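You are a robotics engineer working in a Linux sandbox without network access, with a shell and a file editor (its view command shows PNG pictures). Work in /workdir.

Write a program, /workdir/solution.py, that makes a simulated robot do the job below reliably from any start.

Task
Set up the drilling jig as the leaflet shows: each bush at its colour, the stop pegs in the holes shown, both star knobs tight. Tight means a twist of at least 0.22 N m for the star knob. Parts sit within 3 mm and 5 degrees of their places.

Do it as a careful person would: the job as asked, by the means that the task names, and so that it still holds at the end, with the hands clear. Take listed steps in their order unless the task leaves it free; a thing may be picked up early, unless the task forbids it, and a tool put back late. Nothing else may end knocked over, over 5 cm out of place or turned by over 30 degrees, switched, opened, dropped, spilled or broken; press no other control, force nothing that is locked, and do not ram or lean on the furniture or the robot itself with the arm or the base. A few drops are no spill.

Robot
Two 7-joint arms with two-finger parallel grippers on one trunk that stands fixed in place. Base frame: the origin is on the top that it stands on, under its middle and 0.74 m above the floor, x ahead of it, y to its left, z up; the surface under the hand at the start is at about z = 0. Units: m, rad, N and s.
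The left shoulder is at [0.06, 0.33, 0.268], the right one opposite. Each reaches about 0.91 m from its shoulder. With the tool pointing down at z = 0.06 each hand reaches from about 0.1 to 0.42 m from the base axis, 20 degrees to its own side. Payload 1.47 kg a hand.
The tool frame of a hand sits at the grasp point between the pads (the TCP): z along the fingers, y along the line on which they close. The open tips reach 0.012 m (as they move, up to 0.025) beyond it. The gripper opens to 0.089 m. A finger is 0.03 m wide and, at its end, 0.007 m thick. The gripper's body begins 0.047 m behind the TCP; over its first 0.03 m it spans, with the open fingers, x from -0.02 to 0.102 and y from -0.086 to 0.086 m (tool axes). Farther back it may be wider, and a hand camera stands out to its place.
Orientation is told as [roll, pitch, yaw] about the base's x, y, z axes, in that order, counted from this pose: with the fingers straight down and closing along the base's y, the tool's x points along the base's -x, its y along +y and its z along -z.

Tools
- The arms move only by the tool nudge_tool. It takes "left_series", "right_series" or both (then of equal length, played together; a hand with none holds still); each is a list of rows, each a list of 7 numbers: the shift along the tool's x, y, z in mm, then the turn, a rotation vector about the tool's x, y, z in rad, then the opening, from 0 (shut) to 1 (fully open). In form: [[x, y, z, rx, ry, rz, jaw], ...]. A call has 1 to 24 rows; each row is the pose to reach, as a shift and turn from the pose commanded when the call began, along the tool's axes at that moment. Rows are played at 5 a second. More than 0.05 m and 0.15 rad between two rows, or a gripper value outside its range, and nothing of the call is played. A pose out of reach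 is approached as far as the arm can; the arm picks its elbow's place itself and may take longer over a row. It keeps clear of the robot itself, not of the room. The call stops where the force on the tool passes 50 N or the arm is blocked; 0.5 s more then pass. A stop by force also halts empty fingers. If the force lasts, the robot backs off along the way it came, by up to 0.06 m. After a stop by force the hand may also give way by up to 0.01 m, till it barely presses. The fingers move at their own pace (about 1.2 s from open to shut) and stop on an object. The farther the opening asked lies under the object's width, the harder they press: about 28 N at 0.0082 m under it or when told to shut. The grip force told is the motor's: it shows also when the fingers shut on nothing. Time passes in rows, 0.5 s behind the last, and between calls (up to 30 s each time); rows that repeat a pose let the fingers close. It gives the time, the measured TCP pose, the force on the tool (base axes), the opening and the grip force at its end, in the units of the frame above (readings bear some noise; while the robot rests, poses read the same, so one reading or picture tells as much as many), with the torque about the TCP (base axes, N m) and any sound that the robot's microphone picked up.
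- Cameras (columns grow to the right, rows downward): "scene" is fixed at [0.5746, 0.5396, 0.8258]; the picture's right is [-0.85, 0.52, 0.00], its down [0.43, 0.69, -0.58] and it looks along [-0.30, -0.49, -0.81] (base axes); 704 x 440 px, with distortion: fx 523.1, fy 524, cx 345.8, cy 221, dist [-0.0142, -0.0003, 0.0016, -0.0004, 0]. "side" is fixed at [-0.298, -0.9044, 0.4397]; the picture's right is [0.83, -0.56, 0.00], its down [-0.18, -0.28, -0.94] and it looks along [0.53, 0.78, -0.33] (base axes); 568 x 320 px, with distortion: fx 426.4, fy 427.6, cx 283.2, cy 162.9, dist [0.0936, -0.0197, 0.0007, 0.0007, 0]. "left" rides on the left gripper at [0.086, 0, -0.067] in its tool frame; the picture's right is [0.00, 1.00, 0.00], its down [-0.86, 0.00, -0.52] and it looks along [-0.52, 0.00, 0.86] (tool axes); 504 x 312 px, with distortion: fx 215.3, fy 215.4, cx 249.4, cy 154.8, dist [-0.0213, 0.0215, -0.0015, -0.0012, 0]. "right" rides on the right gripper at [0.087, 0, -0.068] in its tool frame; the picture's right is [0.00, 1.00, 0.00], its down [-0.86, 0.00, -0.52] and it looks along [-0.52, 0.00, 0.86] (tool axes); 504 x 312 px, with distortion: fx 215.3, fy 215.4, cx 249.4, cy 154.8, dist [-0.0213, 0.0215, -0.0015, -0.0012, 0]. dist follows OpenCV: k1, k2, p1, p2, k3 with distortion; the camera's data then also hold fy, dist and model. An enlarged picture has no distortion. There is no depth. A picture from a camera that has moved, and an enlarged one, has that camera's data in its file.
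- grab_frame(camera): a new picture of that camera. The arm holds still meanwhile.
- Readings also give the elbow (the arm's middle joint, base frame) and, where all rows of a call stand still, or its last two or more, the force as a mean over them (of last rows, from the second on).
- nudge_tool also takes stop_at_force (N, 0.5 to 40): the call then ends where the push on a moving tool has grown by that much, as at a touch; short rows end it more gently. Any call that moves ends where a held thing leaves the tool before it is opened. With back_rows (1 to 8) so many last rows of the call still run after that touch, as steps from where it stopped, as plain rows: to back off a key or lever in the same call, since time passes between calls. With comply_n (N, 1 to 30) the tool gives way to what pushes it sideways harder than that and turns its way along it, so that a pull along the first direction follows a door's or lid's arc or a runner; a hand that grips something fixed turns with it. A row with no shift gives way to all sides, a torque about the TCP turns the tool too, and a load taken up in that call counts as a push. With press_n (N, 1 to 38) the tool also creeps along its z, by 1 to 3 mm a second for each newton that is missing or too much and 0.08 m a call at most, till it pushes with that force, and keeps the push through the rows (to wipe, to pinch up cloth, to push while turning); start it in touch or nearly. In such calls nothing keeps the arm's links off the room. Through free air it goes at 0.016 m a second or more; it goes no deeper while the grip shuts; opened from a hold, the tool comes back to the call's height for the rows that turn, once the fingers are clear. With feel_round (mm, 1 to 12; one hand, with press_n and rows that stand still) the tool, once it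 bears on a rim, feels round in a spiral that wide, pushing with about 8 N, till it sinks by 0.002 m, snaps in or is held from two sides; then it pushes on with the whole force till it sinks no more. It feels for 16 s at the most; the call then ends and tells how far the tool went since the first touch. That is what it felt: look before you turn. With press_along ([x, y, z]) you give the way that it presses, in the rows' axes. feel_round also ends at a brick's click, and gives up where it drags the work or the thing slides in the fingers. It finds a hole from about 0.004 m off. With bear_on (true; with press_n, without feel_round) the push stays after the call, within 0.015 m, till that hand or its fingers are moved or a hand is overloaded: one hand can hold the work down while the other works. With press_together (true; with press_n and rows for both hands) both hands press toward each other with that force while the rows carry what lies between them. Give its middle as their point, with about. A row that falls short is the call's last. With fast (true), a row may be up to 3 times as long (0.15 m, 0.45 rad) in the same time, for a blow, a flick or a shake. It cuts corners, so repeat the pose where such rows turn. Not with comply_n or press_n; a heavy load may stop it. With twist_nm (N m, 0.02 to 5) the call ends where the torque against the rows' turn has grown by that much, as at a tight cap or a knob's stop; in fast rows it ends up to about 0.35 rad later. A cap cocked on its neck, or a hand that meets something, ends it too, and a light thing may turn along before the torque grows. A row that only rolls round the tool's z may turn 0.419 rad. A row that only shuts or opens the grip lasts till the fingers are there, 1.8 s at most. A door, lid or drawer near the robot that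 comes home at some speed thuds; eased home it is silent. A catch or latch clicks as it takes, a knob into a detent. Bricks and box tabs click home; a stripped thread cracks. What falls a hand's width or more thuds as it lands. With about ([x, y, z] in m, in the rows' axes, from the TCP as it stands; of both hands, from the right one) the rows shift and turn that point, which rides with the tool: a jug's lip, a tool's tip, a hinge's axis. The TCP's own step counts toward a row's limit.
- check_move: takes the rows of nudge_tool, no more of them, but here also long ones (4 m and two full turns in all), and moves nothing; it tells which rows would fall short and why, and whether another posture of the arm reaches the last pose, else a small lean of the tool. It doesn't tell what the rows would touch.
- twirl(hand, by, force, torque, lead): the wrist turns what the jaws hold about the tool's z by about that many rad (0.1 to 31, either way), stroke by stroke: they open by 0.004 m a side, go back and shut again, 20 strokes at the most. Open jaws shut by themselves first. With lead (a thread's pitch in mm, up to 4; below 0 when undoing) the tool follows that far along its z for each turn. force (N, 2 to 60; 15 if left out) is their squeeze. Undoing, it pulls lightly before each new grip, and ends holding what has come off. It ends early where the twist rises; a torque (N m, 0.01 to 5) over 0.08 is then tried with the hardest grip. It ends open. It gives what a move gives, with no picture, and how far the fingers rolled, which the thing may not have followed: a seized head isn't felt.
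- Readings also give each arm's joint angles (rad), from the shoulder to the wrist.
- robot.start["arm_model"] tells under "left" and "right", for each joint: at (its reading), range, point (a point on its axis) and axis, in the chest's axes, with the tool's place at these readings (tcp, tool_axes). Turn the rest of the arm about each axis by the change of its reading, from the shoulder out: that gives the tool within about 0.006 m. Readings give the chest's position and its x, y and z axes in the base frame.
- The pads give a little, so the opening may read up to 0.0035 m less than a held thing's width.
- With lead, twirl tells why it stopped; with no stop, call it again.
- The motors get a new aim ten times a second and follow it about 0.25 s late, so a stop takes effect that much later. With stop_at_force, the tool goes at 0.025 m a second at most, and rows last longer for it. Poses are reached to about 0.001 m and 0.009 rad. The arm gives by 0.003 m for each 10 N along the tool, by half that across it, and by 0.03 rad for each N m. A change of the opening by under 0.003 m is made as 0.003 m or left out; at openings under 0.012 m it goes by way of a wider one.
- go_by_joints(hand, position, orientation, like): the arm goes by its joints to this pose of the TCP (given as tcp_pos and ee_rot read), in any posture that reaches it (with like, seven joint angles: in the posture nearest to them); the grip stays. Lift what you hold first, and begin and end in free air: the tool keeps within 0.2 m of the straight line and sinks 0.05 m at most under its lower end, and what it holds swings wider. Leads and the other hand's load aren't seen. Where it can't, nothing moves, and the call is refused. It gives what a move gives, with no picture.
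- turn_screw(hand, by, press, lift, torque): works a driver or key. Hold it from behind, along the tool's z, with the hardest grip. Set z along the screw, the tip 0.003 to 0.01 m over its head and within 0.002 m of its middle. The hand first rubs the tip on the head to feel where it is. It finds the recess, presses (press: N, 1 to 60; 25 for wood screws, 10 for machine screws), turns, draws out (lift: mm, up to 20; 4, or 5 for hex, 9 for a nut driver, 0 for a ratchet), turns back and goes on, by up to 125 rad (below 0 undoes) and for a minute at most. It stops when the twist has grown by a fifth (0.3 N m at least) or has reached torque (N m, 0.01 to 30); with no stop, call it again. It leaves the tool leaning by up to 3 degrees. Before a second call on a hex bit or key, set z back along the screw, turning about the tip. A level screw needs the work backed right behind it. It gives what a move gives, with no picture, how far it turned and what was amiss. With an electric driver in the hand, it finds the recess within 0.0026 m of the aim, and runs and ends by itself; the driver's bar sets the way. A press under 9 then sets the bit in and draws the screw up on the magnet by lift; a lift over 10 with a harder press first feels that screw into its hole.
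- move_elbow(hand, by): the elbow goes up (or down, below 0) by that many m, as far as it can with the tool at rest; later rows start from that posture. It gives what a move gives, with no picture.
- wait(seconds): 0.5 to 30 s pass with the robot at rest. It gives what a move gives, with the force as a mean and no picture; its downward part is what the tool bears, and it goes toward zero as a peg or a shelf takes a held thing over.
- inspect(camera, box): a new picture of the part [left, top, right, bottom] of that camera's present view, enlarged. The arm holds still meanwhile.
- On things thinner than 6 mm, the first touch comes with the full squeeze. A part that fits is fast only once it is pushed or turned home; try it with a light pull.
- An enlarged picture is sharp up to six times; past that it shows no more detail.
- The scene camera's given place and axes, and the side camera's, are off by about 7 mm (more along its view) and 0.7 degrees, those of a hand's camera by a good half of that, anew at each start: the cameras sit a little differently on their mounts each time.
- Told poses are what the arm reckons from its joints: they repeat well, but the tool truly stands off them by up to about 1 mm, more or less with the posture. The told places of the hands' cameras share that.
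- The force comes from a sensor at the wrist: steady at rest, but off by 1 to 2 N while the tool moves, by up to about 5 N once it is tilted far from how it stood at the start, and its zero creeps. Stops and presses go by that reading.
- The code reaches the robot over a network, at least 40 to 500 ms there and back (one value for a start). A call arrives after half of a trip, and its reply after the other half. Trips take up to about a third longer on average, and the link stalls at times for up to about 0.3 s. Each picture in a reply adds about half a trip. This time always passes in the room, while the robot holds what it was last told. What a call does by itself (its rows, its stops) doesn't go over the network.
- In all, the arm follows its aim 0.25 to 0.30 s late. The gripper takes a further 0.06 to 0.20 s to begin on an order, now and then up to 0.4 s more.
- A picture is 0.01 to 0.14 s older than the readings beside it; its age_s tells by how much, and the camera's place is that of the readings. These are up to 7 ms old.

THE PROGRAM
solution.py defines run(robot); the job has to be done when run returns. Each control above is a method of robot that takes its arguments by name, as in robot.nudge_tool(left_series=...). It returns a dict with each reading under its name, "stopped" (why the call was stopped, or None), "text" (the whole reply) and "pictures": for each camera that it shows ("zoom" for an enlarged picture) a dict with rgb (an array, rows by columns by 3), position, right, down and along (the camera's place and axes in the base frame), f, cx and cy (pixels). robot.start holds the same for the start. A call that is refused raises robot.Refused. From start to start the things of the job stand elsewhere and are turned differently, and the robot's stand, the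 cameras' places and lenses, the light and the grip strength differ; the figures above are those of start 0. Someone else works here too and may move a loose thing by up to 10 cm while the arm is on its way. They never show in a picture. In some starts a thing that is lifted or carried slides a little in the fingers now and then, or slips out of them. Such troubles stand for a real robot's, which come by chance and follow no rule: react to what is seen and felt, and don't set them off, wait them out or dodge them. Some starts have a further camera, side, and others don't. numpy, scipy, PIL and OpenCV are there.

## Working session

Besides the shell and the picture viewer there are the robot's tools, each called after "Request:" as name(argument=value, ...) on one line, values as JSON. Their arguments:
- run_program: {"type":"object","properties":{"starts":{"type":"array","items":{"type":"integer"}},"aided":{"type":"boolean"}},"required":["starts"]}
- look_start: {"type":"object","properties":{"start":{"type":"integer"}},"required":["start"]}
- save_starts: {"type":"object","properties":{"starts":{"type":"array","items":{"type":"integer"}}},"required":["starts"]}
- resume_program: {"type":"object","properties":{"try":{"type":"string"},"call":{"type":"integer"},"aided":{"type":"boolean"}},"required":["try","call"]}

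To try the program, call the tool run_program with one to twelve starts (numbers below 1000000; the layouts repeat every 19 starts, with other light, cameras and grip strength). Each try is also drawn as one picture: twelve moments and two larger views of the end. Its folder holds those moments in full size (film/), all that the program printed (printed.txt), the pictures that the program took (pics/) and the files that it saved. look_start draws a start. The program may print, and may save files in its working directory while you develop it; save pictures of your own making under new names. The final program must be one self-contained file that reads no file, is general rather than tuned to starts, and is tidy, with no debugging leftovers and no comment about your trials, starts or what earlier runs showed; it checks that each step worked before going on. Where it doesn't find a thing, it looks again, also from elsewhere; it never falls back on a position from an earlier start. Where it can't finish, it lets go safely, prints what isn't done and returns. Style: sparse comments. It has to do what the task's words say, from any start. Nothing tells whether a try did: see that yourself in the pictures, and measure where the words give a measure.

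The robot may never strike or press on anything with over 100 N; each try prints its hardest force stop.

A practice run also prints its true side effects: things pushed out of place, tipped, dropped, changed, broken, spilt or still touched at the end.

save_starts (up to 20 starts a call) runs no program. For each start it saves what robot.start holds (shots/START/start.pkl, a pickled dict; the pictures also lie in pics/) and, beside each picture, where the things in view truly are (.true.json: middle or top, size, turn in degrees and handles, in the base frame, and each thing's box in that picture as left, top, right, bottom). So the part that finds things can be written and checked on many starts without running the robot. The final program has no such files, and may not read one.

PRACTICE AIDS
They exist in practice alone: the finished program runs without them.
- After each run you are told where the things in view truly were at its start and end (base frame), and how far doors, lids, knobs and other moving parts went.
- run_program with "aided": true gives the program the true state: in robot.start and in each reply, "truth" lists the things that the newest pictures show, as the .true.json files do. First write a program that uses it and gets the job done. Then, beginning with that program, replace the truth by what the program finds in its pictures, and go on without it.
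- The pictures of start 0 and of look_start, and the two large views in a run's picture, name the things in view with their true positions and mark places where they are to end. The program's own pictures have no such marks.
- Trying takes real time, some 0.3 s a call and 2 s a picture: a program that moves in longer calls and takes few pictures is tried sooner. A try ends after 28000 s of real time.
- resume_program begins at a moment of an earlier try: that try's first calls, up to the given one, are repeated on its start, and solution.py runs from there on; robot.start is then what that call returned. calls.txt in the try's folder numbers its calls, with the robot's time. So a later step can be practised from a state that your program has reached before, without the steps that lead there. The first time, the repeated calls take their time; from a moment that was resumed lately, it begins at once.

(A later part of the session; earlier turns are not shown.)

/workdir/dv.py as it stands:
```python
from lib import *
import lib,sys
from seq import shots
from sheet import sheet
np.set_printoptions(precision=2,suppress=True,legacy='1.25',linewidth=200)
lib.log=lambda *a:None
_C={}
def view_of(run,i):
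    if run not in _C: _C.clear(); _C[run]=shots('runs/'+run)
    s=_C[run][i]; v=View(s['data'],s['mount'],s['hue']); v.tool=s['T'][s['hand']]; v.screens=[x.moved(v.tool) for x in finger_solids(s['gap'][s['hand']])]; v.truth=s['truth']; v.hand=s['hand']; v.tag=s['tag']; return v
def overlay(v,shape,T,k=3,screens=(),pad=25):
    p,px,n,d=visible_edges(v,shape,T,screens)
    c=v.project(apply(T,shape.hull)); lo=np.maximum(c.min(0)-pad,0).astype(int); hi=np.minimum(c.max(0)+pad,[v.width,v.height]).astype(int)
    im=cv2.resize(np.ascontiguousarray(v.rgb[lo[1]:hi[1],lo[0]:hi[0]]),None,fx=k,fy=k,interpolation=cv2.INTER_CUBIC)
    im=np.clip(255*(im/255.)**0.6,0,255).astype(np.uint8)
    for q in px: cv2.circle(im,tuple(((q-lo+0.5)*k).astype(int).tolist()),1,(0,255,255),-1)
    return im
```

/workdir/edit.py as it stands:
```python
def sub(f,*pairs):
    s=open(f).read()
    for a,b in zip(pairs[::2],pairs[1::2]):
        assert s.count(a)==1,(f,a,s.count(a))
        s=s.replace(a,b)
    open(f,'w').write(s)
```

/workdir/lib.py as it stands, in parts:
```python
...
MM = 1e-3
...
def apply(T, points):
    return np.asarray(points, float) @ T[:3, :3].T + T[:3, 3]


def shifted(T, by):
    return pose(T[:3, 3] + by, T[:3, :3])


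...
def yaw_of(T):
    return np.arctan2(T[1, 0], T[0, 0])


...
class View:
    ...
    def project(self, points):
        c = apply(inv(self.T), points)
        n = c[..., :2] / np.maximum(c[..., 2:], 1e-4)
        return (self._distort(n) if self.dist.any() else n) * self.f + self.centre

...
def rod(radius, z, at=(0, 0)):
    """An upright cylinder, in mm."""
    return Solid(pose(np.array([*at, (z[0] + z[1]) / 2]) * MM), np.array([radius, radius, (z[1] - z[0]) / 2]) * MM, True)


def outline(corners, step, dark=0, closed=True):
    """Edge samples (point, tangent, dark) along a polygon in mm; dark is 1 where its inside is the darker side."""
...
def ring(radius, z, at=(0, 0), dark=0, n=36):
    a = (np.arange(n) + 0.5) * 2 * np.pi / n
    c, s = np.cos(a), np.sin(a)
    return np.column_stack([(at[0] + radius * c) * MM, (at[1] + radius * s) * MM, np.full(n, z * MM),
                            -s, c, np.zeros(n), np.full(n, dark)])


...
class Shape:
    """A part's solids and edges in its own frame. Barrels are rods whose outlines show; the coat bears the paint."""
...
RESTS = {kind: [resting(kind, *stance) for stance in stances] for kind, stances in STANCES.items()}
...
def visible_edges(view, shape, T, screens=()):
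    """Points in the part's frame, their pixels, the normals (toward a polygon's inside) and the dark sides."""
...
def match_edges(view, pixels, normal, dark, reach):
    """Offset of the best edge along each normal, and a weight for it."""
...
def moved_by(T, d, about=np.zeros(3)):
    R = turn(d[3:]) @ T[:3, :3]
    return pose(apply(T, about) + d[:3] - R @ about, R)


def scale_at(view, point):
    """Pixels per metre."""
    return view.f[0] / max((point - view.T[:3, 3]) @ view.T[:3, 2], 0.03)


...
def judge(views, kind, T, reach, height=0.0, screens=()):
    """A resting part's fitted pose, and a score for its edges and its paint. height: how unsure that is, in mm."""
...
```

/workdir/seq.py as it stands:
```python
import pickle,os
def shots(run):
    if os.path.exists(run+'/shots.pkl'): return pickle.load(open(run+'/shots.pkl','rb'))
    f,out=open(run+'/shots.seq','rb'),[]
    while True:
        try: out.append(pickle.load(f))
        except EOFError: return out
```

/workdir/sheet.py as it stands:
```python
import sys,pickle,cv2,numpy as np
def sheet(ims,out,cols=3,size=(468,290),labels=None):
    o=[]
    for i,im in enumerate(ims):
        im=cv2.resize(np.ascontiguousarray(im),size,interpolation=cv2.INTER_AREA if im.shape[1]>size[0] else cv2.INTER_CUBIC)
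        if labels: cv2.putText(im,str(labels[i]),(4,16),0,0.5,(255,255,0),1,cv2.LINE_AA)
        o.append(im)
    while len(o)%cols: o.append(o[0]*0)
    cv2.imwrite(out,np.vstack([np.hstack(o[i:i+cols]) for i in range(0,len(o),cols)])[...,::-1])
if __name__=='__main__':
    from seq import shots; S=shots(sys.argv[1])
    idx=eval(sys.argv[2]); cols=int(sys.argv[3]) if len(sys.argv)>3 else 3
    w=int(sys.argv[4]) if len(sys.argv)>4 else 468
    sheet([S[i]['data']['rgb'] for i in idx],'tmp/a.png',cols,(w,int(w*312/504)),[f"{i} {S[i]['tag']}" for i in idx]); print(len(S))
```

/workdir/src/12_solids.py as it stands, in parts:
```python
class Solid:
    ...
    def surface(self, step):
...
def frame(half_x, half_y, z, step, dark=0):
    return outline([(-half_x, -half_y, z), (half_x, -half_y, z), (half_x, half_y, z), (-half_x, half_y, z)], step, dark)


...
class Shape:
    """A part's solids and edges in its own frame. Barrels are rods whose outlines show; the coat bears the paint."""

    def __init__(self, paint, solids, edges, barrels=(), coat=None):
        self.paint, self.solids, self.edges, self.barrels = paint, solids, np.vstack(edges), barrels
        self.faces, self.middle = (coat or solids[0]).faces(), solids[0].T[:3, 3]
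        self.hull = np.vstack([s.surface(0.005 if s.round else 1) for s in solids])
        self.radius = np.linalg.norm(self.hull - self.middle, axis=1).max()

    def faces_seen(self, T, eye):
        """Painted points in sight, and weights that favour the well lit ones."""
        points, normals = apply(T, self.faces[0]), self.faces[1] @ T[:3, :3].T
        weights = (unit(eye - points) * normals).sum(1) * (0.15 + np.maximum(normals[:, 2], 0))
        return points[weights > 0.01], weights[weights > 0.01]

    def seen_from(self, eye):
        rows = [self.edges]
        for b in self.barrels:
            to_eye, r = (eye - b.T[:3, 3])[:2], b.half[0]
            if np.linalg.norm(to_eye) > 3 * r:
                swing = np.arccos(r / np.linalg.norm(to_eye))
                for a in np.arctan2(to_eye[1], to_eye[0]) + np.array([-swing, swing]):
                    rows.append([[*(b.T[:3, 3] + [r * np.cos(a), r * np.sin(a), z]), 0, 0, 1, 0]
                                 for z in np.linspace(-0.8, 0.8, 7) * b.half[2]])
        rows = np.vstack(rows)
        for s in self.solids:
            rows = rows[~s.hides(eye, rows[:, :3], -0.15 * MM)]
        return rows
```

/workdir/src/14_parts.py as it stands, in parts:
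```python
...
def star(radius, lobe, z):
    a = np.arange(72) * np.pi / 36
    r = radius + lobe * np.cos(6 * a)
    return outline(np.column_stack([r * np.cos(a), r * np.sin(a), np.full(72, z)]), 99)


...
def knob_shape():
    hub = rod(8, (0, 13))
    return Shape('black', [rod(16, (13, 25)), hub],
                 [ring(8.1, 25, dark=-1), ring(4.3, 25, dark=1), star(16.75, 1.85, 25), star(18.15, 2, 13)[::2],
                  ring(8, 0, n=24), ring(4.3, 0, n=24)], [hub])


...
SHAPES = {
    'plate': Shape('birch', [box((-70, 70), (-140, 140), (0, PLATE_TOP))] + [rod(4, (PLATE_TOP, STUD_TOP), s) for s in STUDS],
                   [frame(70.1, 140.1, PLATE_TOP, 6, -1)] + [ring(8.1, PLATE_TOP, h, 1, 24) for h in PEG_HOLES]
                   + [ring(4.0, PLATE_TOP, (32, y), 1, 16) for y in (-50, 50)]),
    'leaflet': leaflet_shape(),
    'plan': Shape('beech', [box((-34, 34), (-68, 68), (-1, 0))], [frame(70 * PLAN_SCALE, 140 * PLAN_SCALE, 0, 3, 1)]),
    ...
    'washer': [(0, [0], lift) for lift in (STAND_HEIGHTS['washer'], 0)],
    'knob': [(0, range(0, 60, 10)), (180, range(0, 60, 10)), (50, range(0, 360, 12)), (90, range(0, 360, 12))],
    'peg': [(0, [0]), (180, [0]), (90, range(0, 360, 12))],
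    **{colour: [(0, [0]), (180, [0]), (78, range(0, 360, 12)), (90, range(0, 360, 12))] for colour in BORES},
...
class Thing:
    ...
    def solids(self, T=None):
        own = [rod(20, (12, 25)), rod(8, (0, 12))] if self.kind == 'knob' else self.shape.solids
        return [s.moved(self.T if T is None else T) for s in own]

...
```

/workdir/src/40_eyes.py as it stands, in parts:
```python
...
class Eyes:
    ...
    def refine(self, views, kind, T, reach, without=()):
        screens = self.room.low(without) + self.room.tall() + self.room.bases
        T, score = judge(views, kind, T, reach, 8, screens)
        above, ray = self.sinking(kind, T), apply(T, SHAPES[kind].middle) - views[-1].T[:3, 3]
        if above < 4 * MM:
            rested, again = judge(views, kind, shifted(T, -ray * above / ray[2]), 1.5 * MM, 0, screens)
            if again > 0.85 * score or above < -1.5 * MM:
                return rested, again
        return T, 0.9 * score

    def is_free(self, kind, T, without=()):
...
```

```bash
cd /workdir; awk '/STEP peg .* 0/{n++} n==1' runs/021_start136/log.txt | grep -v tried | cut -c1-230 | head -60
```

```text
STEP peg (-42, 80, 4) 0
plans peg 20 0.25 r g0.00 lean0.00 gap36 r0.280 tw-0.1 | 0.25 r g0.00 lean0.00 gap36 r0.280 tw0.2 | 0.38 r g0.23 lean0.00 gap36 r0.272 tw-0.1
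   #698 r go_by_joints 2.4s t=1301.3 0  p [ 324.6 -240.9  111.7] F [ 0.2 -0.6 -0.4] gap 50.4 q [ 0.31 -0.49  0.02  2.86  0.01  0.76  0.06] 
   #700 r nudge_tool 1.0s t=1302.8 2  p [ 324.4 -241.1  111.5] F [ 0.  -0.7 -0.5] gap 56.4 
   #701 r picture 118 pick.look_again zoom 2.5
again peg 0.9 [0.109 0.097 0.   ] 0.0
   #702 r nudge_tool 2.5s t=1306.8 8 {'stop_at_force': 5} p [ 325.1 -240.7   41.4] F [ 0.2 -0.7 -0.5] gap 36.4 
   #703 r nudge_tool 1.9s t=1308.6 2  p [ 325.  -240.7   41.5] F [ 0.1 -0.6 -0.5] gap 22.1 
   #704 r picture 119 pick.note_hold zoom 4.1
hold peg 0.59 0.84 [-0.508  0.387 -0.005] [-0.113  0.299 -0.014]
   #705 r nudge_tool 2.1s t=1310.5 3 {'stop_at_force': 35} p [ 324.7 -240.9   63.3] F [ 0.5 -0.7 -1.4] gap 22.1 
   #706 r nudge_tool 1.8s t=1311.7 2  p [ 324.9 -240.8  103.6] F [ 0.1 -0.5 -1.5] gap 22.1 
   #708 r nudge_tool 1.3s t=1313.2 2  p [ 324.3 -241.1  149.7] F [ 0.2 -0.9 -1.1] gap 22.1 
   #709 r go_by_joints 2.5s t=1315.0 0  p [335.9  66.7 162.6] F [-6.   2.7 -2.6] gap 0.0 q [ 0.95  0.13  0.01  2.08 -0.    0.95  0.46] stopped (right hand): the held thing left the tool [=meas]
TROUBLE the right arm was stopped on its way: stopped (right hand): the held thing left the tool; the commanded pose is now the measured one
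   #710 l wait 1.3s t=1316.5 0 {'seconds': 0.7} p [199.4 330.2 560.2] F [-0.2  0.3  0.3] gap 70.3 
   #711 r wait 1.1s t=1317.9 0 {'seconds': 0.7} p [345.8  59.3 165.7] F [ 0.  -0.9 -0.6] gap 0.0 
STEP peg (-42, 80, 4) 1
   #712 r go_by_joints 2.3s t=1320.5 0  p [ 199.7 -330.3  559.8] F [ 0.3 -0.6 -0.7] gap 0.0 q [ 0.   -0.7  -0.    1.57  0.    2.27  0.  ] 
   #713 l go_by_joints 2.2s t=1323.1 0  p [314.5  90.5 263.3] F [-0.5  0.6  0.9] gap 70.3 q [ 0.75 -0.76  0.    2.71  0.    0.79 -0.  ] 
   #714 l picture 120 glance.overview zoom 1.0
candidates peg [(0.46, [496.0, 87.0, 23.0])]
   #715 l go_by_joints 2.2s t=1325.9 0  p [497.7  86.3 149.3] F [-0.4  0.2  0.3] gap 70.3 q [ 0.5   0.19  0.01  2.04 -0.    0.91  0.  ] 
   #716 l picture 121 pursue.examine zoom 2.4
FOUND peg 0.67 [506.104  88.646  10.928] tilt 90 yaw -96
plans peg 0 
TROUBLE no grip on the stop peg can be reached
   #717 l wait 2.3s t=1329.1 0 {'seconds': 0.7} p [497.7  86.6 149.8] F [-0.3  0.2  0.2] gap 70.3 
   #718 l nudge_tool 1.1s t=1330.2 2  p [497.7  86.6 149.8] F [-0.4  0.2  0.3] gap 70.3 
   #719 l nudge_tool 3.1s t=1334.0 8 {'stop_at_force': 25} p [497.7  86.7 225.4] F [-0.3  0.3  0.3] gap 70.3 
   #720 r wait 1.2s t=1335.4 0 {'seconds': 0.7} p [ 200.2 -330.   559.7] F [ 0.5 -0.5 -0.6] gap 0.0 
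STEP peg (-42, 80, 4) 2
   #722 l nudge_tool 1.1s t=1337.0 3  p [466.5 111.  263.4] F [-0.2  0.6  0.8] gap 70.3 
   #723 l picture 122 glance.overview zoom 1.0
candidates peg [(0.57, [508.0, 87.0, 23.0]), (0.21, [458.0, -126.0, 11.0])]
   #725 l nudge_tool 1.7s t=1340.2 3  p [509.3  86.9 151.2] F [-0.2  0.   0.4] gap 70.3 
   #726 l picture 123 pursue.examine zoom 2.4
   #728 l nudge_tool 1.4s t=1343.8 2  p [509.8  86.7 219.6] F [-0.2 -0.1  0.3] gap 70.3 
   #729 l go_by_joints 2.1s t=1346.5 0  p [506.4  89.4 219.4] F [0.2 0.2 0.7] gap 70.3 q [ 0.55  0.13 -0.05  1.9   0.01  1.11  1.59] 
   #730 l nudge_tool 1.5s t=1348.4 2  p [506.7  89.4 138. ] F [-0.2  0.1  0.3] gap 70.3 
   #731 l picture 124 confirmed.examine zoom 2.4
FOUND peg 0.74 [506.52   88.55   10.965] tilt 89 yaw 83
plans peg 0 
TROUBLE no grip on the stop peg can be reached
   #732 l wait 2.1s t=1351.5 0 {'seconds': 0.7} p [506.8  89.3 138. ] F [-0.2  0.2  0.5] gap 70.3 
   #733 l nudge_tool 1.0s t=1352.7 2  p [506.8  89.3 138. ] F [-0.3  0.2  0.4] gap 70.3 
   #734 l nudge_tool 3.0s t=1356.4 8 {'stop_at_force': 25} p [506.6  89.4 213.4] F [-0.2  0.1  0.4] gap 70.3 
   #735 r wait 1.1s t=1357.8 0 {'seconds': 0.7} p [ 200.2 -330.   559.7] F [ 0.2 -0.6 -0.7] gap 0.0 
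STEP peg (-42, 80, 4) 3
   #736 l go_by_joints 1.6s t=1359.8 0  p [462.5  93.3 263.6] F [-0.1  0.5  1.1] gap 70.3 q [ 0.59 -0.27  0.01  2.34 -0.29  0.74  0.68] 
   #737 l picture 125 glance.overview zoom 1.0
candidates peg [(0.57, [508.0, 87.0, 23.0]), (0.22, [458.0, -126.0, 11.0])]
   #738 l go_by_joints 1.7s t=1362.4 0  p [509.6  86.7 150.1] F [-0.1  0.1  0.3] gap 70.3 q [ 0.56  0.22 -0.06  2.    0.02  0.93 -0.01] 
   #739 l picture 126 pursue.examine zoom 2.4
FOUND peg 0.66 [506.092  88.395  10.954] tilt 90 yaw -97
plans peg 0 
TROUBLE no grip on the stop peg can be reached
   #740 l wait 2.3s t=1365.5 0 {'seconds': 0.7} p [509.5  86.7 150.1] F [-0.1  0.2  0.3] gap 70.3 
   #741 l nudge_tool 0.8s t=1366.7 2  p [509.5  86.7 150.1] F [-0.1  0.2  0.2] gap 70.3 
   #742 l nudge_tool 2.8s t=1370.4 8 {'stop_at_force': 25} p [509.6  86.9 225.7] F [-0.1  0.2  0.2] gap 70.3 
```

```bash
cd /workdir; sed -n '295,335p;640,690p' runs/021_start136/log.txt | grep -v tried | cut -c1-230
```

```text
   #147 r nudge_tool 1.3s t=257.1 3 {'stop_at_force': 6} p [387.6  49.5  83.5] F [ 0.1 -0.1 -0.3] gap 25.2 
   #148 r nudge_tool 0.9s t=258.4 3  p [388.5  49.4 172.5] F [ 0.  -0.6 -0.5] gap 25.2 
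   #149 r nudge_tool 1.0s t=260.0 2  p [388.7  49.7 173.5] F [ 0.2 -0.6  0. ] gap 48.0 
   #150 r picture 50 settle.find_in_seat zoom 1.2
base 0.98 [-0.166  0.132 -0.04 ] -0.05
>> seen fence 0.86 0.69 [ 0.04 -0.04  0.14] 0.2 0.2
STEP riser (10, 100, 18.0) 0
plans riser 12 0.02 l g0.00 lean0.00 gap50 r0.213 tw-0.5 | 0.03 l g0.00 lean0.00 gap50 r0.213 tw1.1 | 0.36 l g0.23 lean0.00 gap50 r0.220 tw-0.5
   #151 r go_by_joints 2.2s t=263.2 0  p [ 199.8 -329.5  560.7] F [-0.2 -0.2  0.1] gap 48.0 q [ 0.   -0.7   0.    1.56 -0.    2.27  0.  ] 
   #152 l go_by_joints 1.7s t=265.8 0  p [190.5 162.  149.8] F [-0.1  0.1  0.1] gap 88.8 q [ 0.9  -0.93  0.01  2.98  0.01  1.09 -0.48] 
   #153 l nudge_tool 1.3s t=266.9 2  p [190.  161.9 104.3] F [ 0.  -0.1  0. ] gap 88.8 
   #155 l nudge_tool 1.0s t=268.6 2  p [190.  161.8 104.4] F [-0.1  0.   0. ] gap 70.1 
   #156 l picture 51 pick.look_again zoom 2.3
again riser 0.86 [ 0.341 -0.099  0.   ] 0.0
   #157 l nudge_tool 3.0s t=272.3 8 {'stop_at_force': 5} p [190.7 162.2  52.1] F [-0.9  0.1  1.8] gap 49.9 stopped in row 7 (left hand): touch [line]
TROUBLE the fingers met something on their way to the riser block
   #158 l wait 1.7s t=273.7 0 {'seconds': 0.7} p [190.9 161.4  52.5] F [0.  0.4 0.8] gap 49.9 
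   #159 l nudge_tool 1.4s t=274.9 2  p [190.9 161.4  52.5] F [-0.2  0.3  0.7] gap 49.9 
   #160 l nudge_tool 2.6s t=278.6 8 {'stop_at_force': 25} p [190.8 161.3 127.6] F [0.1 0.1 0.2] gap 49.9 
   #161 r wait 0.9s t=280.0 0 {'seconds': 0.7} p [ 199.7 -329.6  560.7] F [ 0.  -0.2  0. ] gap 48.0 
STEP riser (10, 100, 18.0) 1
   #162 l go_by_joints 1.4s t=281.5 0  p [196.6 154.8 267.3] F [0.  0.2 0.4] gap 49.9 q [ 0.89 -1.16  0.01  2.78  0.01  1.32 -0.01] 
   #163 l picture 52 glance.overview zoom 1.0
candidates riser [(0.7, [238.0, 140.0, 15.0]), (0.3, [-26.0, 178.0, 18.0])]
   #165 l nudge_tool 0.9s t=283.9 3  p [240.5 137.2 146.2] F [-0.4  0.1 -0.4] gap 49.9 
   #166 l picture 53 pursue.examine zoom 2.1
FOUND riser 0.88 [238.944 138.867  15.   ] tilt 0 yaw 10
plans riser 12 0.02 l g0.00 lean0.00 gap50 r0.262 tw1.0 | 0.05 l g0.00 lean0.00 gap50 r0.262 tw-0.6 | 0.25 l g0.23 lean0.00 gap50 r0.258 tw1.0
   #168 l nudge_tool 0.7s t=286.1 1  p [240.5 137.3 149.7] F [0. 0. 0.] gap 49.9 
   #169 l go_by_joints 1.3s t=288.1 0  p [239.  138.7 149.8] F [ 0.1 -0.1  0. ] gap 49.9 q [ 0.79 -0.66  0.03  2.85  0.02  0.95  0.98] 
   #170 l nudge_tool 0.8s t=289.2 2  p [238.9 138.5 104.6] F [ 0.1 -0.1 -0.1] gap 49.9 
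   #172 l nudge_tool 1.2s t=291.0 2  p [238.4 139.  104.2] F [-0.1 -0.1  0. ] gap 70.1 
   #173 l picture 54 pick.look_again zoom 2.3
again riser 0.88 [ 0.35 -0.37  0.  ] 0.2
   #174 l nudge_tool 2.4s t=295.0 8 {'stop_at_force': 5} p [238.9 138.5  34.5] F [ 0.1  0.  -0.1] gap 49.9 
   #175 l nudge_tool 2.2s t=296.7 2  p [238.9 138.5  34.3] F [ 0.  -0.2  0.3] gap 36.0 
   #176 l picture 55 pick.note_hold zoom 2.8
hold riser 0.59 0.6 [ 0.042  0.233 -0.009] [-0.146 -0.461 -0.187]
   #428 r nudge_tool 1.1s t=961.7 2  p [ 397.8 -235.3  118.1] F [ 0.2 -0.9 -0.6] gap 56.4 
   #429 r picture 90 pick.look_again zoom 2.7
again red 0.82 [-0.039 -0.056  0.   ] 0.0
   #430 r nudge_tool 2.7s t=965.7 8 {'stop_at_force': 5} p [ 397.7 -235.    48.3] F [ 0.3 -1.  -0.2] gap 35.5 
   #431 r nudge_tool 2.0s t=967.4 2  p [ 397.6 -235.    48.3] F [ 0.  -0.7  0. ] gap 21.1 
   #432 r picture 91 pick.note_hold zoom 4.5
hold red 0.69 0.69 [-0.708  0.143 -0.   ] [ 0.096  0.16  -0.038]
   #433 r nudge_tool 2.7s t=969.4 3 {'stop_at_force': 35} p [ 397.1 -235.1   70.3] F [ 0.2 -1.  -1. ] gap 21.1 
   #434 r nudge_tool 1.6s t=970.6 2  p [ 397.3 -235.2  110.5] F [ 0.2 -0.8 -0.4] gap 0.0 stopped in row 2 (right hand): the held thing left the tool [=meas]
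TROUBLE the red bush could not be lifted
   #435 l wait 1.2s t=972.0 0 {'seconds': 0.7} p [199.5 330.  560.2] F [-0.5  0.   0.2] gap 70.3 
   #436 r wait 1.3s t=973.4 0 {'seconds': 0.7} p [ 397.3 -235.1  110.5] F [ 0.3 -0.8 -0.6] gap 0.0 
   #437 r nudge_tool 1.0s t=974.6 2  p [ 397.3 -235.1  110.5] F [ 0.2 -0.8 -0.5] gap 0.0 
   #438 r nudge_tool 2.8s t=978.3 8 {'stop_at_force': 25} p [ 397.3 -234.9  185.8] F [ 0.  -0.7 -0.4] gap 0.0 
STEP red (0, 54, 0.5) 1
   #440 r nudge_tool 1.1s t=979.9 3  p [ 353.6 -247.2  263.2] F [-0.2 -1.1 -0.6] gap 0.0 
   #441 r picture 92 glance.overview zoom 1.0
candidates red [(0.59, [399.0, -234.0, 35.0])]
   #443 r nudge_tool 2.4s t=982.8 3  p [ 399.3 -234.3  161. ] F [ 0.  -1.  -0.2] gap 0.0 
   #444 r picture 93 pursue.examine zoom 2.7
FOUND red 0.91 [ 398.553 -234.372   28.7  ] tilt 0 yaw 0
plans red 32 0.54 r g0.00 lean0.00 gap36 r0.352 tw-0.0 | 0.54 r g0.00 lean0.00 gap36 r0.352 tw0.2 | 0.73 r g0.40 lean0.00 gap36 r0.352 tw-0.0
   #446 r nudge_tool 0.9s t=989.0 1  p [ 398.3 -234.5  119.6] F [ 0.1 -0.6 -0.3] gap 0.0 
   #448 r nudge_tool 1.7s t=991.1 2  p [ 398.2 -234.4  119.7] F [-0.1 -0.5 -0.2] gap 55.6 
   #449 r picture 94 pick.look_again zoom 2.7
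again red 0.8 [ 0.018 -0.012  0.   ] 0.0
   #450 r nudge_tool 3.2s t=995.2 8 {'stop_at_force': 5} p [ 398.5 -234.5   49.3] F [ 0.1 -1.  -0.4] gap 35.5 
   #451 r nudge_tool 2.3s t=996.9 2  p [ 398.4 -234.5   49.3] F [ 0.  -0.8 -0.3] gap 21.1 
   #452 r picture 95 pick.note_hold zoom 4.6
hold red 0.71 0.69 [-0.837  0.013  0.   ] [ 0.093  0.065 -0.026]
   #453 r nudge_tool 2.7s t=998.9 3 {'stop_at_force': 35} p [ 399.  -234.6   71.6] F [ 0.1 -0.7 -0.9] gap 21.1 
   #454 r nudge_tool 1.9s t=1000.2 3  p [ 398.5 -234.8  112. ] F [ 0.  -1.1 -1. ] gap 21.1 
   #455 r go_by_joints 4.7s t=1002.7 0  p [364.7 103.7 148. ] F [ 0.2 -1.1 -1.2] gap 21.1 q [ 0.93  0.27  0.03  1.94 -0.    0.91 -0.36] 
   #457 r picture 96 bring.has_slid zoom 3.3
held red 0.83 [ 0.081 -0.009 -0.079] [-0.273  1.495 -0.001] across 0.01 along -0.11
   #458 r picture 97 advance.bring zoom 1.9
base 0.88 [ 0.422 -0.324 -0.032] -0.11
   #459 r nudge_tool 2.4s t=1005.3 1  p [364.9 104.8 143.4] F [ 0.1 -1.2 -1. ] gap 21.1 
   #460 r nudge_tool 3.5s t=1007.5 4 {'stop_at_force': 4} p [364.5 104.9 105.9] F [ 0.4 -0.8 -1. ] gap 21.1 
   #461 r nudge_tool 1.5s t=1008.6 2  p [364.6 104.9 106.3] F [ 0.4 -0.8 -1. ] gap 21.1 
   #462 r nudge_tool 3.2s t=1010.2 4 {'stop_at_force': 3} p [364.5 104.6 101.4] F [ 0.2 -1.1 -0.8] gap 21.1 stopped in row 4 (right hand): touch [line]
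   #463 r nudge_tool 4.0s t=1011.3 2  p [364.5 104.7 101.6] F [ 0.1 -1.2 -0.9] gap 21.1 
   #464 r nudge_tool 5.2s t=1012.5 2  p [364.5 104.5 101.1] F [-0.3 -2.2  1. ] gap 21.1 
   #465 r nudge_tool 3.9s t=1013.6 2  p [364.5 104.4 101.1] F [-0.3 -2.   2.1] gap 21.1 
   #466 r nudge_tool 3.8s t=1014.7 2  p [364.5 104.4 101.1] F [-0.9 -2.7  4. ] gap 21.1 
   #467 r nudge_tool 3.8s t=1015.8 2  p [364.3 104.2 100.9] F [-0.1 -1.4  4. ] gap 21.1 
   #468 r nudge_tool 4.3s t=1017.0 2  p [364.3 103.8 100.4] F [-0.3 -2.4  5. ] gap 21.1 
   #469 r nudge_tool 4.6s t=1018.1 2  p [364.1 103.7  99.4] F [ 0.6 -1.1  4.4] gap 21.1 
   #470 r nudge_tool 4.4s t=1019.2 2  p [364.2 103.7  99.2] F [ 0.  -1.7  6. ] gap 21.1 
>> probe red [-0.405 -0.987  9.692] depth 3.8 tool x [0.256 0.967]
```

```bash
cd /workdir; cat > t30.py <<'EOF'
from dv import *
def star2(r,l,z,n=72):
    a=np.arange(n)*2*np.pi/n; q=r+l*np.cos(6*a)
    return outline(np.column_stack([q*np.cos(a),q*np.sin(a),np.full(n,z)]),99)
def knob(d): return Shape('black',[rod(15,(14,24.9)),rod(8.5,(0.3,14))],[ring(d['r1'],0,n=48),ring(d['r2'],0,n=36),star2(d['rs'],d['ls'],d['zs']),star2(d['ro'],d['lo'],d['zo'])],[rod(d['rh'],(4,11))])
dims=dict(r1=9.2,r2=4.3,rs=16.75,ls=1.85,zs=12,ro=18.1,lo=2,zo=23.5,rh=9)
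keys=list(dims); d0=np.array([dims[k] for k in keys],float)
V=[]
for i in (88,89,90,94,103,132):
    v=view_of('021_start147',i)
    best=max((judge([v],'knob',shifted(r,[0.1327,-0.2096,0]),0.002) for r in RESTS['knob'][1]),key=lambda f:f[1]); V.append((v,best[0]))
    print(i,v.hand,v.T[:3,3]*1e3,best[0][:3,3]*1e3,np.degrees(yaw_of(best[0])),[ (t['centre'],t['yaw']) for t in v.truth if 'knob' in t['name']])
x=np.zeros(len(keys)+3*len(V)); pw=np.r_[np.full(len(keys),0.3),np.tile([0.3,0.3,0.2],len(V))]
def st(x):
    sh=knob(dict(zip(keys,d0+x[:len(keys)])))
    return sh,[moved_by(T,np.r_[x[len(keys)+3*i:][:2]*1e-3,0,0,0,x[len(keys)+3*i+2]*.0175],sh.middle) for i,(v,T) in enumerate(V)]
for reach in (5,3,2.5,2):
    sh,Ts=st(x); obs=[]
    for (v,_),T in zip(V,Ts):
        p,u,n,dk=visible_edges(v,sh,T); dd=[np.abs(sh.edges[:,:3]-a).sum(1) for a in p]; ok=np.array([d.min()<1e-6 for d in dd]); idx=np.array([np.argmin(d) for d in dd])
        o,w=match_edges(v,u,n,dk,reach); obs.append((v,idx[ok],(u+o[:,None]*n)[ok],n[ok],w[ok]))
    def res(x):
        sh,Ts=st(x)
        return np.concatenate([((v.project(apply(T,sh.edges[i,:3]))-u)*n).sum(1)*w for (v,i,u,n,w),T in zip(obs,Ts)]+[x*pw])
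    x=least_squares(res,x,loss='soft_l1',f_scale=reach/5,max_nfev=10).x
sh,Ts=st(x); print(dict(zip(keys,(d0+x[:len(keys)]).round(2))))
ims=[]
for (v,_),T in list(zip(V,Ts))[:6:2]:
    pts,px,n,d=visible_edges(v,sh,T); off,w=match_edges(v,px,n,d,2.0)
    c=v.project(apply(T,[0,0,0.013])); half=0.028*scale_at(v,T[:3,3]); k=230/half
    M=np.array([[k,0,230-k*c[0]],[0,k,230-k*c[1]]]); im=cv2.warpAffine(v.rgb,M,(460,460),flags=cv2.INTER_CUBIC); im=(255*(im/255.)**0.5).astype(np.uint8); raw=im.copy()
    for p,o,ww in zip(px,off,w):
        q=M@[*p,1]; h=ww*np.exp(-0.5*o*o); cv2.circle(im,(int(q[0]*16),int(q[1]*16)),22,(int(255*(1-h)),int(255*h),0),-1,cv2.LINE_AA,4)
    ims.append(np.vstack([raw,im]))
cv2.imwrite('tmp/a.png',np.hstack(ims)[...,::-1])
EOF
python3 t30.py
```

```text
88 right [ 174.44 -118.71  212.01] [ 132.83 -209.62   25.  ] -156.5056730079865 [([0.132, -0.21, 0.013], 84.0), ([0.302, -0.294, 0.013], 141.0)]
89 right [ 216.79 -111.43  184.22] [ 132.84 -209.62   25.  ] -157.76840323363953 [([0.132, -0.21, 0.013], 84.0), ([0.302, -0.294, 0.013], 141.0)]
90 right [  51.44 -101.96  173.72] [ 133.06 -209.75   25.  ] -153.20576984758594 [([0.132, -0.21, 0.013], 84.0), ([0.302, -0.294, 0.013], 141.0)]
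94 right [  85.94 -221.69  216.  ] [ 132.54 -209.43   25.  ] -155.08258880838707 [([0.132, -0.21, 0.013], 84.0), ([0.302, -0.294, 0.013], 141.0)]
103 right [ 225.55 -113.72  186.11] [ 133.01 -209.26   25.  ] -156.5698321811496 [([0.132, -0.21, 0.013], 84.0), ([0.302, -0.294, 0.013], 141.0)]
132 right [ 235.27 -196.4   213.61] [ 132.63 -209.65   25.  ] -150.4822573295159 [([0.132, -0.21, 0.013], 84.0), ([0.302, -0.294, 0.013], 141.0)]
{'r1': 9.06, 'r2': 4.21, 'rs': 17.17, 'ls': 1.83, 'zs': 11.95, 'ro': 18.01, 'lo': 2.0, 'zo': 23.69, 'rh': 9.0}
```

View /workdir/tmp/a.png

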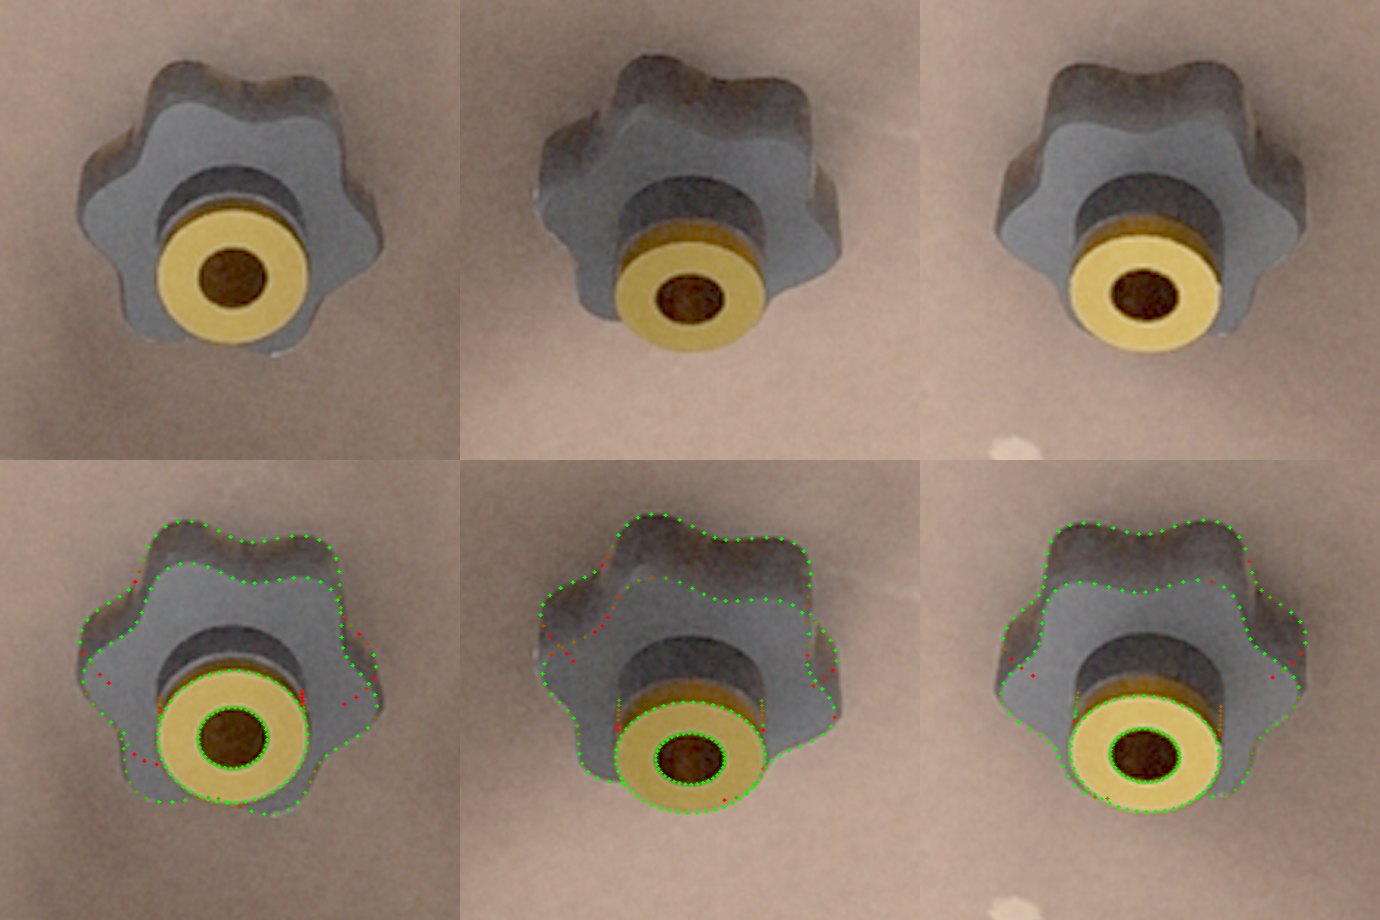

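```bash
cd /workdir; cat > ed.py <<'EOF'
from edit import sub
sub('src/12_solids.py',
'''    """A part's solids and edges in its own frame. Barrels are rods whose outlines show; the coat bears the paint."""

    def __init__(self, paint, solids, edges, barrels=(), coat=None):
        self.paint, self.solids, self.edges, self.barrels = paint, solids, np.vstack(edges), barrels
''','''    """A part's solids and edges in its own frame. Barrels are rods whose outlines show; the coat bears the paint."""

    def __init__(self, paint, solids, edges, barrels=(), coat=None, from_below=None):
        self.paint, self.solids, self.barrels = paint, solids, barrels
        self.edges, self.from_below = np.vstack(edges), np.vstack(from_below or edges)
''',
'''        self.hull = np.vstack([s.surface(0.005 if s.round else 1) for s in solids])
''','''        self.hull = np.vstack([s.surface(0.005 if s.round else 1) for s in solids] + [e[:, :3] for e in from_below or ()])
''',
'''        rows = [self.edges]
''','''        rows = [self.edges if eye[2] > 0 else self.from_below]
''')
sub('src/14_parts.py',
'''    hub = rod(8, (0, 13))
    return Shape('black', [rod(16, (13, 25)), hub],
                 [ring(8.1, 25, dark=-1), ring(4.3, 25, dark=1), star(16.75, 1.85, 25), star(18.15, 2, 13)[::2],
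                  ring(8, 0, n=24), ring(4.3, 0, n=24)], [hub])
''','''    hub, flange = rod(9.4, (4, 12)), rod(9, (0, 4))
    return Shape('black', [rod(16, (12, 25)), hub, flange],
                 [ring(8.1, 25, dark=-1), ring(4.3, 25, dark=1), star(16.75, 1.85, 25), star(18.15, 2, 13)[::2], ring(9, 0, n=24)],
                 [hub], from_below=[ring(9.05, 0, dark=-1), ring(4.25, 0, dark=1), ring(9.4, 12, dark=1, n=24),
                                    star(17.15, 1.85, 12), star(18, 2, 23.7)])
''',
"(50, range(0, 360, 12)), (90, range(0, 360, 12))],\n    'peg'", "(56, range(0, 360, 12)), (90, range(0, 360, 12))],\n    'peg'",
"[rod(20, (12, 25)), rod(8, (0, 12))]","[rod(20, (12, 25)), rod(9.4, (0, 12))]")
sub('src/40_eyes.py',
'''        if above < 4 * MM:
            rested, again = judge(views, kind, shifted(T, -ray * above / ray[2]), 1.5 * MM, 0, screens)
            if again > 0.85 * score or above < -1.5 * MM:
                return rested, again
        return T, 0.9 * score
''','''        shown, whole = (len(visible_edges(views[-1], SHAPES[kind], T, s)[0]) for s in (screens, ()))
        plainness = min(1.0, 2 * shown / max(whole, 1))
        if above < 4 * MM:
            rested, again = judge(views, kind, shifted(T, -ray * above / ray[2]), 1.5 * MM, 0, screens)
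            if again > 0.85 * score or above < -1.5 * MM:
                return rested, again * plainness
        return T, 0.9 * score * plainness
''')
EOF
python3 ed.py; ./mk exp/trace.py; cat t16.py | head -40; for s in 139 143 147; do grep -n -B8 'FOUND knob' runs/021_start$s/log.txt | grep -v '^[0-9]*-   #.*nudge\|go_by' | cut -c1-150 | head -40; done
```

```text
2101 solution.py
from t14 import *
TNAMES = {'pinned fence': ('fence', 18.5), 'riser block': ('riser', 15), 'guide bar': ('bar', 7), 'wide washer': ('washer', 1.25), 'star knob': ('knob', 12.5), 'brass stop peg': ('peg', 16), 'bush holder': ('holder', 11), **{c + ' drill bush': (c, 13.25) for c in BORES}}
def setup(run,st):
    S=load(run,st); R=pickle.load(open(f'runs/{run:03d}_start{st}/room.pkl','rb'))
    room=Room(types.SimpleNamespace(start=pickle.load(open('shots/8/start.pkl','rb')))); E=Eyes(room)
    room.plate=Thing('plate',R['plate']); room.things.append(room.plate)
    t=truth_of(S,'leaflet')[0]; room.leaflet=flat_pose(*t['centre'][:2],0,np.radians(t['yaw']+90))@pose((-.0965,0,0))
    TR={k:truth_of(S,n) for n,(k,h) in TNAMES.items()}
    return S,room,E,TR
def true_thing(k,t):
    h=[v[1] for v in TNAMES.values() if v[0]==k][0]; yaw=np.radians(t['yaw'])+(np.pi/2 if k in('fence','bar','holder') else 0)
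    return Thing(k,flat_pose(*t['centre'][:2],t['centre'][2]-h*MM,yaw))
if __name__=='__main__':
  lib.log=lambda *a:None
  for st in map(int,sys.argv[2:]):
    S,room,E,TR=setup(int(sys.argv[1]),st); E.wide=[sv(s) for s in S if s['tag']=='glance.overview'][:8]; out=[]
    for k in COUNTS:
        t0=time.time(); c=E.candidates(k)
        r=[next((i for i,p in enumerate(c) if np.linalg.norm(p[:2]-t['centre'][:2])<0.022),None) for t in TR[k]]
        out.append(f'{k}{r}/{len(c)} {time.time()-t0:.0f}s')
        for t in TR[k]: E.note(true_thing(k,t))
    print(st,' '.join(out))
157-      tried knob 0.63 0.81 [ 277.875 -175.369   19.   ] 0
158-      tried knob 0.62 0.8 [ 277.875 -175.37    19.   ] 0
159-      tried knob 0.59 0.57 [ 272.965 -178.208   18.422] 49
160-      tried knob 0.51 0.5 [ 277.782 -175.279    6.   ] 180
161-      tried knob 0.48 0.48 [ 277.898 -175.412    6.   ] 180
162-      tried knob 0.44 0.34 [ 275.152 -180.57    18.279] 50
163-      tried washer 0.31 0.25 [ 273.718 -174.038   23.25 ] 0
164-      tried washer 0.27 0.23 [ 261.271 -181.125    1.25 ] 0
165:FOUND knob 0.81 [ 277.875 -175.369   19.   ] tilt 0 yaw -4
168-   #92 l picture 38 pursue.examine zoom 2.9
169-      tried peg 0.2 0.21 [543.855 337.894  10.937] 89
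170-      tried peg 0.18 0.22 [533.497 336.473  11.006] 91
171-      tried knob 0.46 0.95 [556.399 327.534  16.173] 93
172-      tried washer 0.22 0.33 [518.183 319.087   1.25 ] 0
173-      tried washer 0.21 0.37 [526.491 317.75   23.25 ] 0
174:FOUND knob 0.83 [556.399 327.534  16.173] tilt 93 yaw -173
--
560-      tried peg 0.25 0.18 [139.156 -25.172   9.05 ] 180
561-      tried peg 0.24 0.16 [136.95  -17.539  22.95 ] 0
562-      tried knob 0.69 0.81 [139.652 -23.539  19.   ] 0
563-      tried knob 0.53 0.45 [135.694 -27.638  18.36 ] 49
564-      tried knob 0.51 0.53 [139.485 -23.634   6.   ] 180
565-      tried knob 0.5 0.32 [140.135 -29.119  18.351] 50
566-      tried washer 0.32 0.23 [143.694 -24.321  23.25 ] 0
567-      tried washer 0.29 0.2 [142.164 -30.876   1.25 ] 0
568:FOUND knob 0.81 [139.652 -23.539  19.   ] tilt 0 yaw 13
171-      tried peg 0.24 0.27 [242.504 -42.937  10.937] 90
172-      tried knob 0.67 0.89 [247.294 -42.22   19.   ] 0
173-      tried knob 0.59 0.61 [245.8   -47.446  18.545] 48
174-      tried knob 0.51 0.62 [247.289 -42.294   6.   ] 180
175-      tried knob 0.49 0.55 [247.274 -42.264   6.   ] 180
176-      tried knob 0.48 0.66 [247.274 -42.245  19.   ] 0
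177-      tried washer 0.31 0.25 [251.077 -43.206  23.25 ] 0
178-      tried washer 0.27 0.24 [246.946 -44.728   1.25 ] 0
179:FOUND knob 0.89 [247.294 -42.22   19.   ] tilt 0 yaw 44
182-   #101 l picture 41 pursue.examine zoom 2.9
183-      tried peg 0.18 0.32 [541.652 442.006  11.359] 86
184-      tried peg 0.16 0.14 [539.332 437.676  10.944] 89
185-      tried knob 0.33 0.79 [540.396 428.078  16.247] 94
186-      tried washer 0.19 0.23 [542.515 421.149   1.25 ] 0
187-      tried washer 0.17 0.38 [522.933 423.691  23.25 ] 0
188:FOUND knob 0.69 [540.396 428.078  16.247] tilt 94 yaw -177
--
523-      tried peg 0.27 0.27 [175.184   7.579   9.05 ] 180
524-      tried peg 0.26 0.16 [176.308   4.115  22.95 ] 0
525-      tried peg 0.26 0.24 [172.684   3.816  10.981] 91
526-      tried peg 0.25 0.2 [167.083   4.66   10.904] 90
527-      tried knob 0.69 0.88 [173.577   5.441  19.   ] 0
528-      tried knob 0.54 0.88 [173.577   5.442  19.   ] 0
529-      tried knob 0.53 0.4 [168.51    2.899  18.425] 49
530-      tried washer 0.34 0.25 [169.283   5.628  23.25 ] 0
531:FOUND knob 0.88 [173.577   5.442  19.   ] tilt 0 yaw -13
172-      tried knob 0.64 0.73 [ 302.772 -294.054   19.   ] 0
173-      tried knob 0.5 0.43 [ 297.037 -293.5     18.364] 50
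174-      tried knob 0.49 0.51 [ 302.767 -294.023    6.   ] 180
175-      tried knob 0.47 0.53 [ 302.775 -294.026   19.   ] 0
176-      tried knob 0.46 0.52 [ 302.768 -294.014    6.   ] 180
177-      tried knob 0.45 0.27 [ 299.881 -299.184   18.265] 50
178-      tried washer 0.26 0.15 [ 288.13  -294.271    1.25 ] 0
179-      tried washer 0.25 0.22 [ 299.711 -290.85    23.25 ] 0
180:FOUND knob 0.73 [ 302.772 -294.054   19.   ] tilt 0 yaw 21
--
191-      tried peg 0.26 0.22 [ 185.448 -204.205    9.05 ] 180
192-      tried peg 0.25 0.19 [ 185.135 -198.67    22.95 ] 0
193-      tried knob 0.67 0.9 [ 183.664 -206.226   19.   ] 0
194-      tried knob 0.58 0.53 [ 180.904 -211.42    18.245] 51
195-      tried knob 0.49 0.57 [ 183.616 -206.252    6.   ] 180
196-      tried knob 0.47 0.59 [ 183.651 -206.251   19.   ] 0
197-      tried washer 0.3 0.28 [ 179.353 -205.408   23.25 ] 0
198-      tried washer 0.29 0.23 [ 181.356 -211.031    1.25 ] 0
199:FOUND knob 0.9 [ 183.664 -206.226   19.   ] tilt 0 yaw 38
--
1545-   #733 l picture 220 pursue.examine zoom 2.6
1546-      tried peg 0.17 0.2 [560.745 269.701  11.142] 92
1547-      tried peg 0.12 0.09 [565.856 276.233  10.923] 90
1548-      tried knob 0.34 0.92 [572.962 260.902  16.639] 99
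1549-      tried knob 0.32 0.14 [560.372 262.418  15.928] 91
1550-      tried washer 0.26 0.44 [542.98  257.035  23.25 ] 0
1551-      tried washer 0.23 0.14 [569.283 252.84    1.25 ] 0
1552:FOUND knob 0.81 [572.962 260.902  16.639] tilt 99 yaw -165
```

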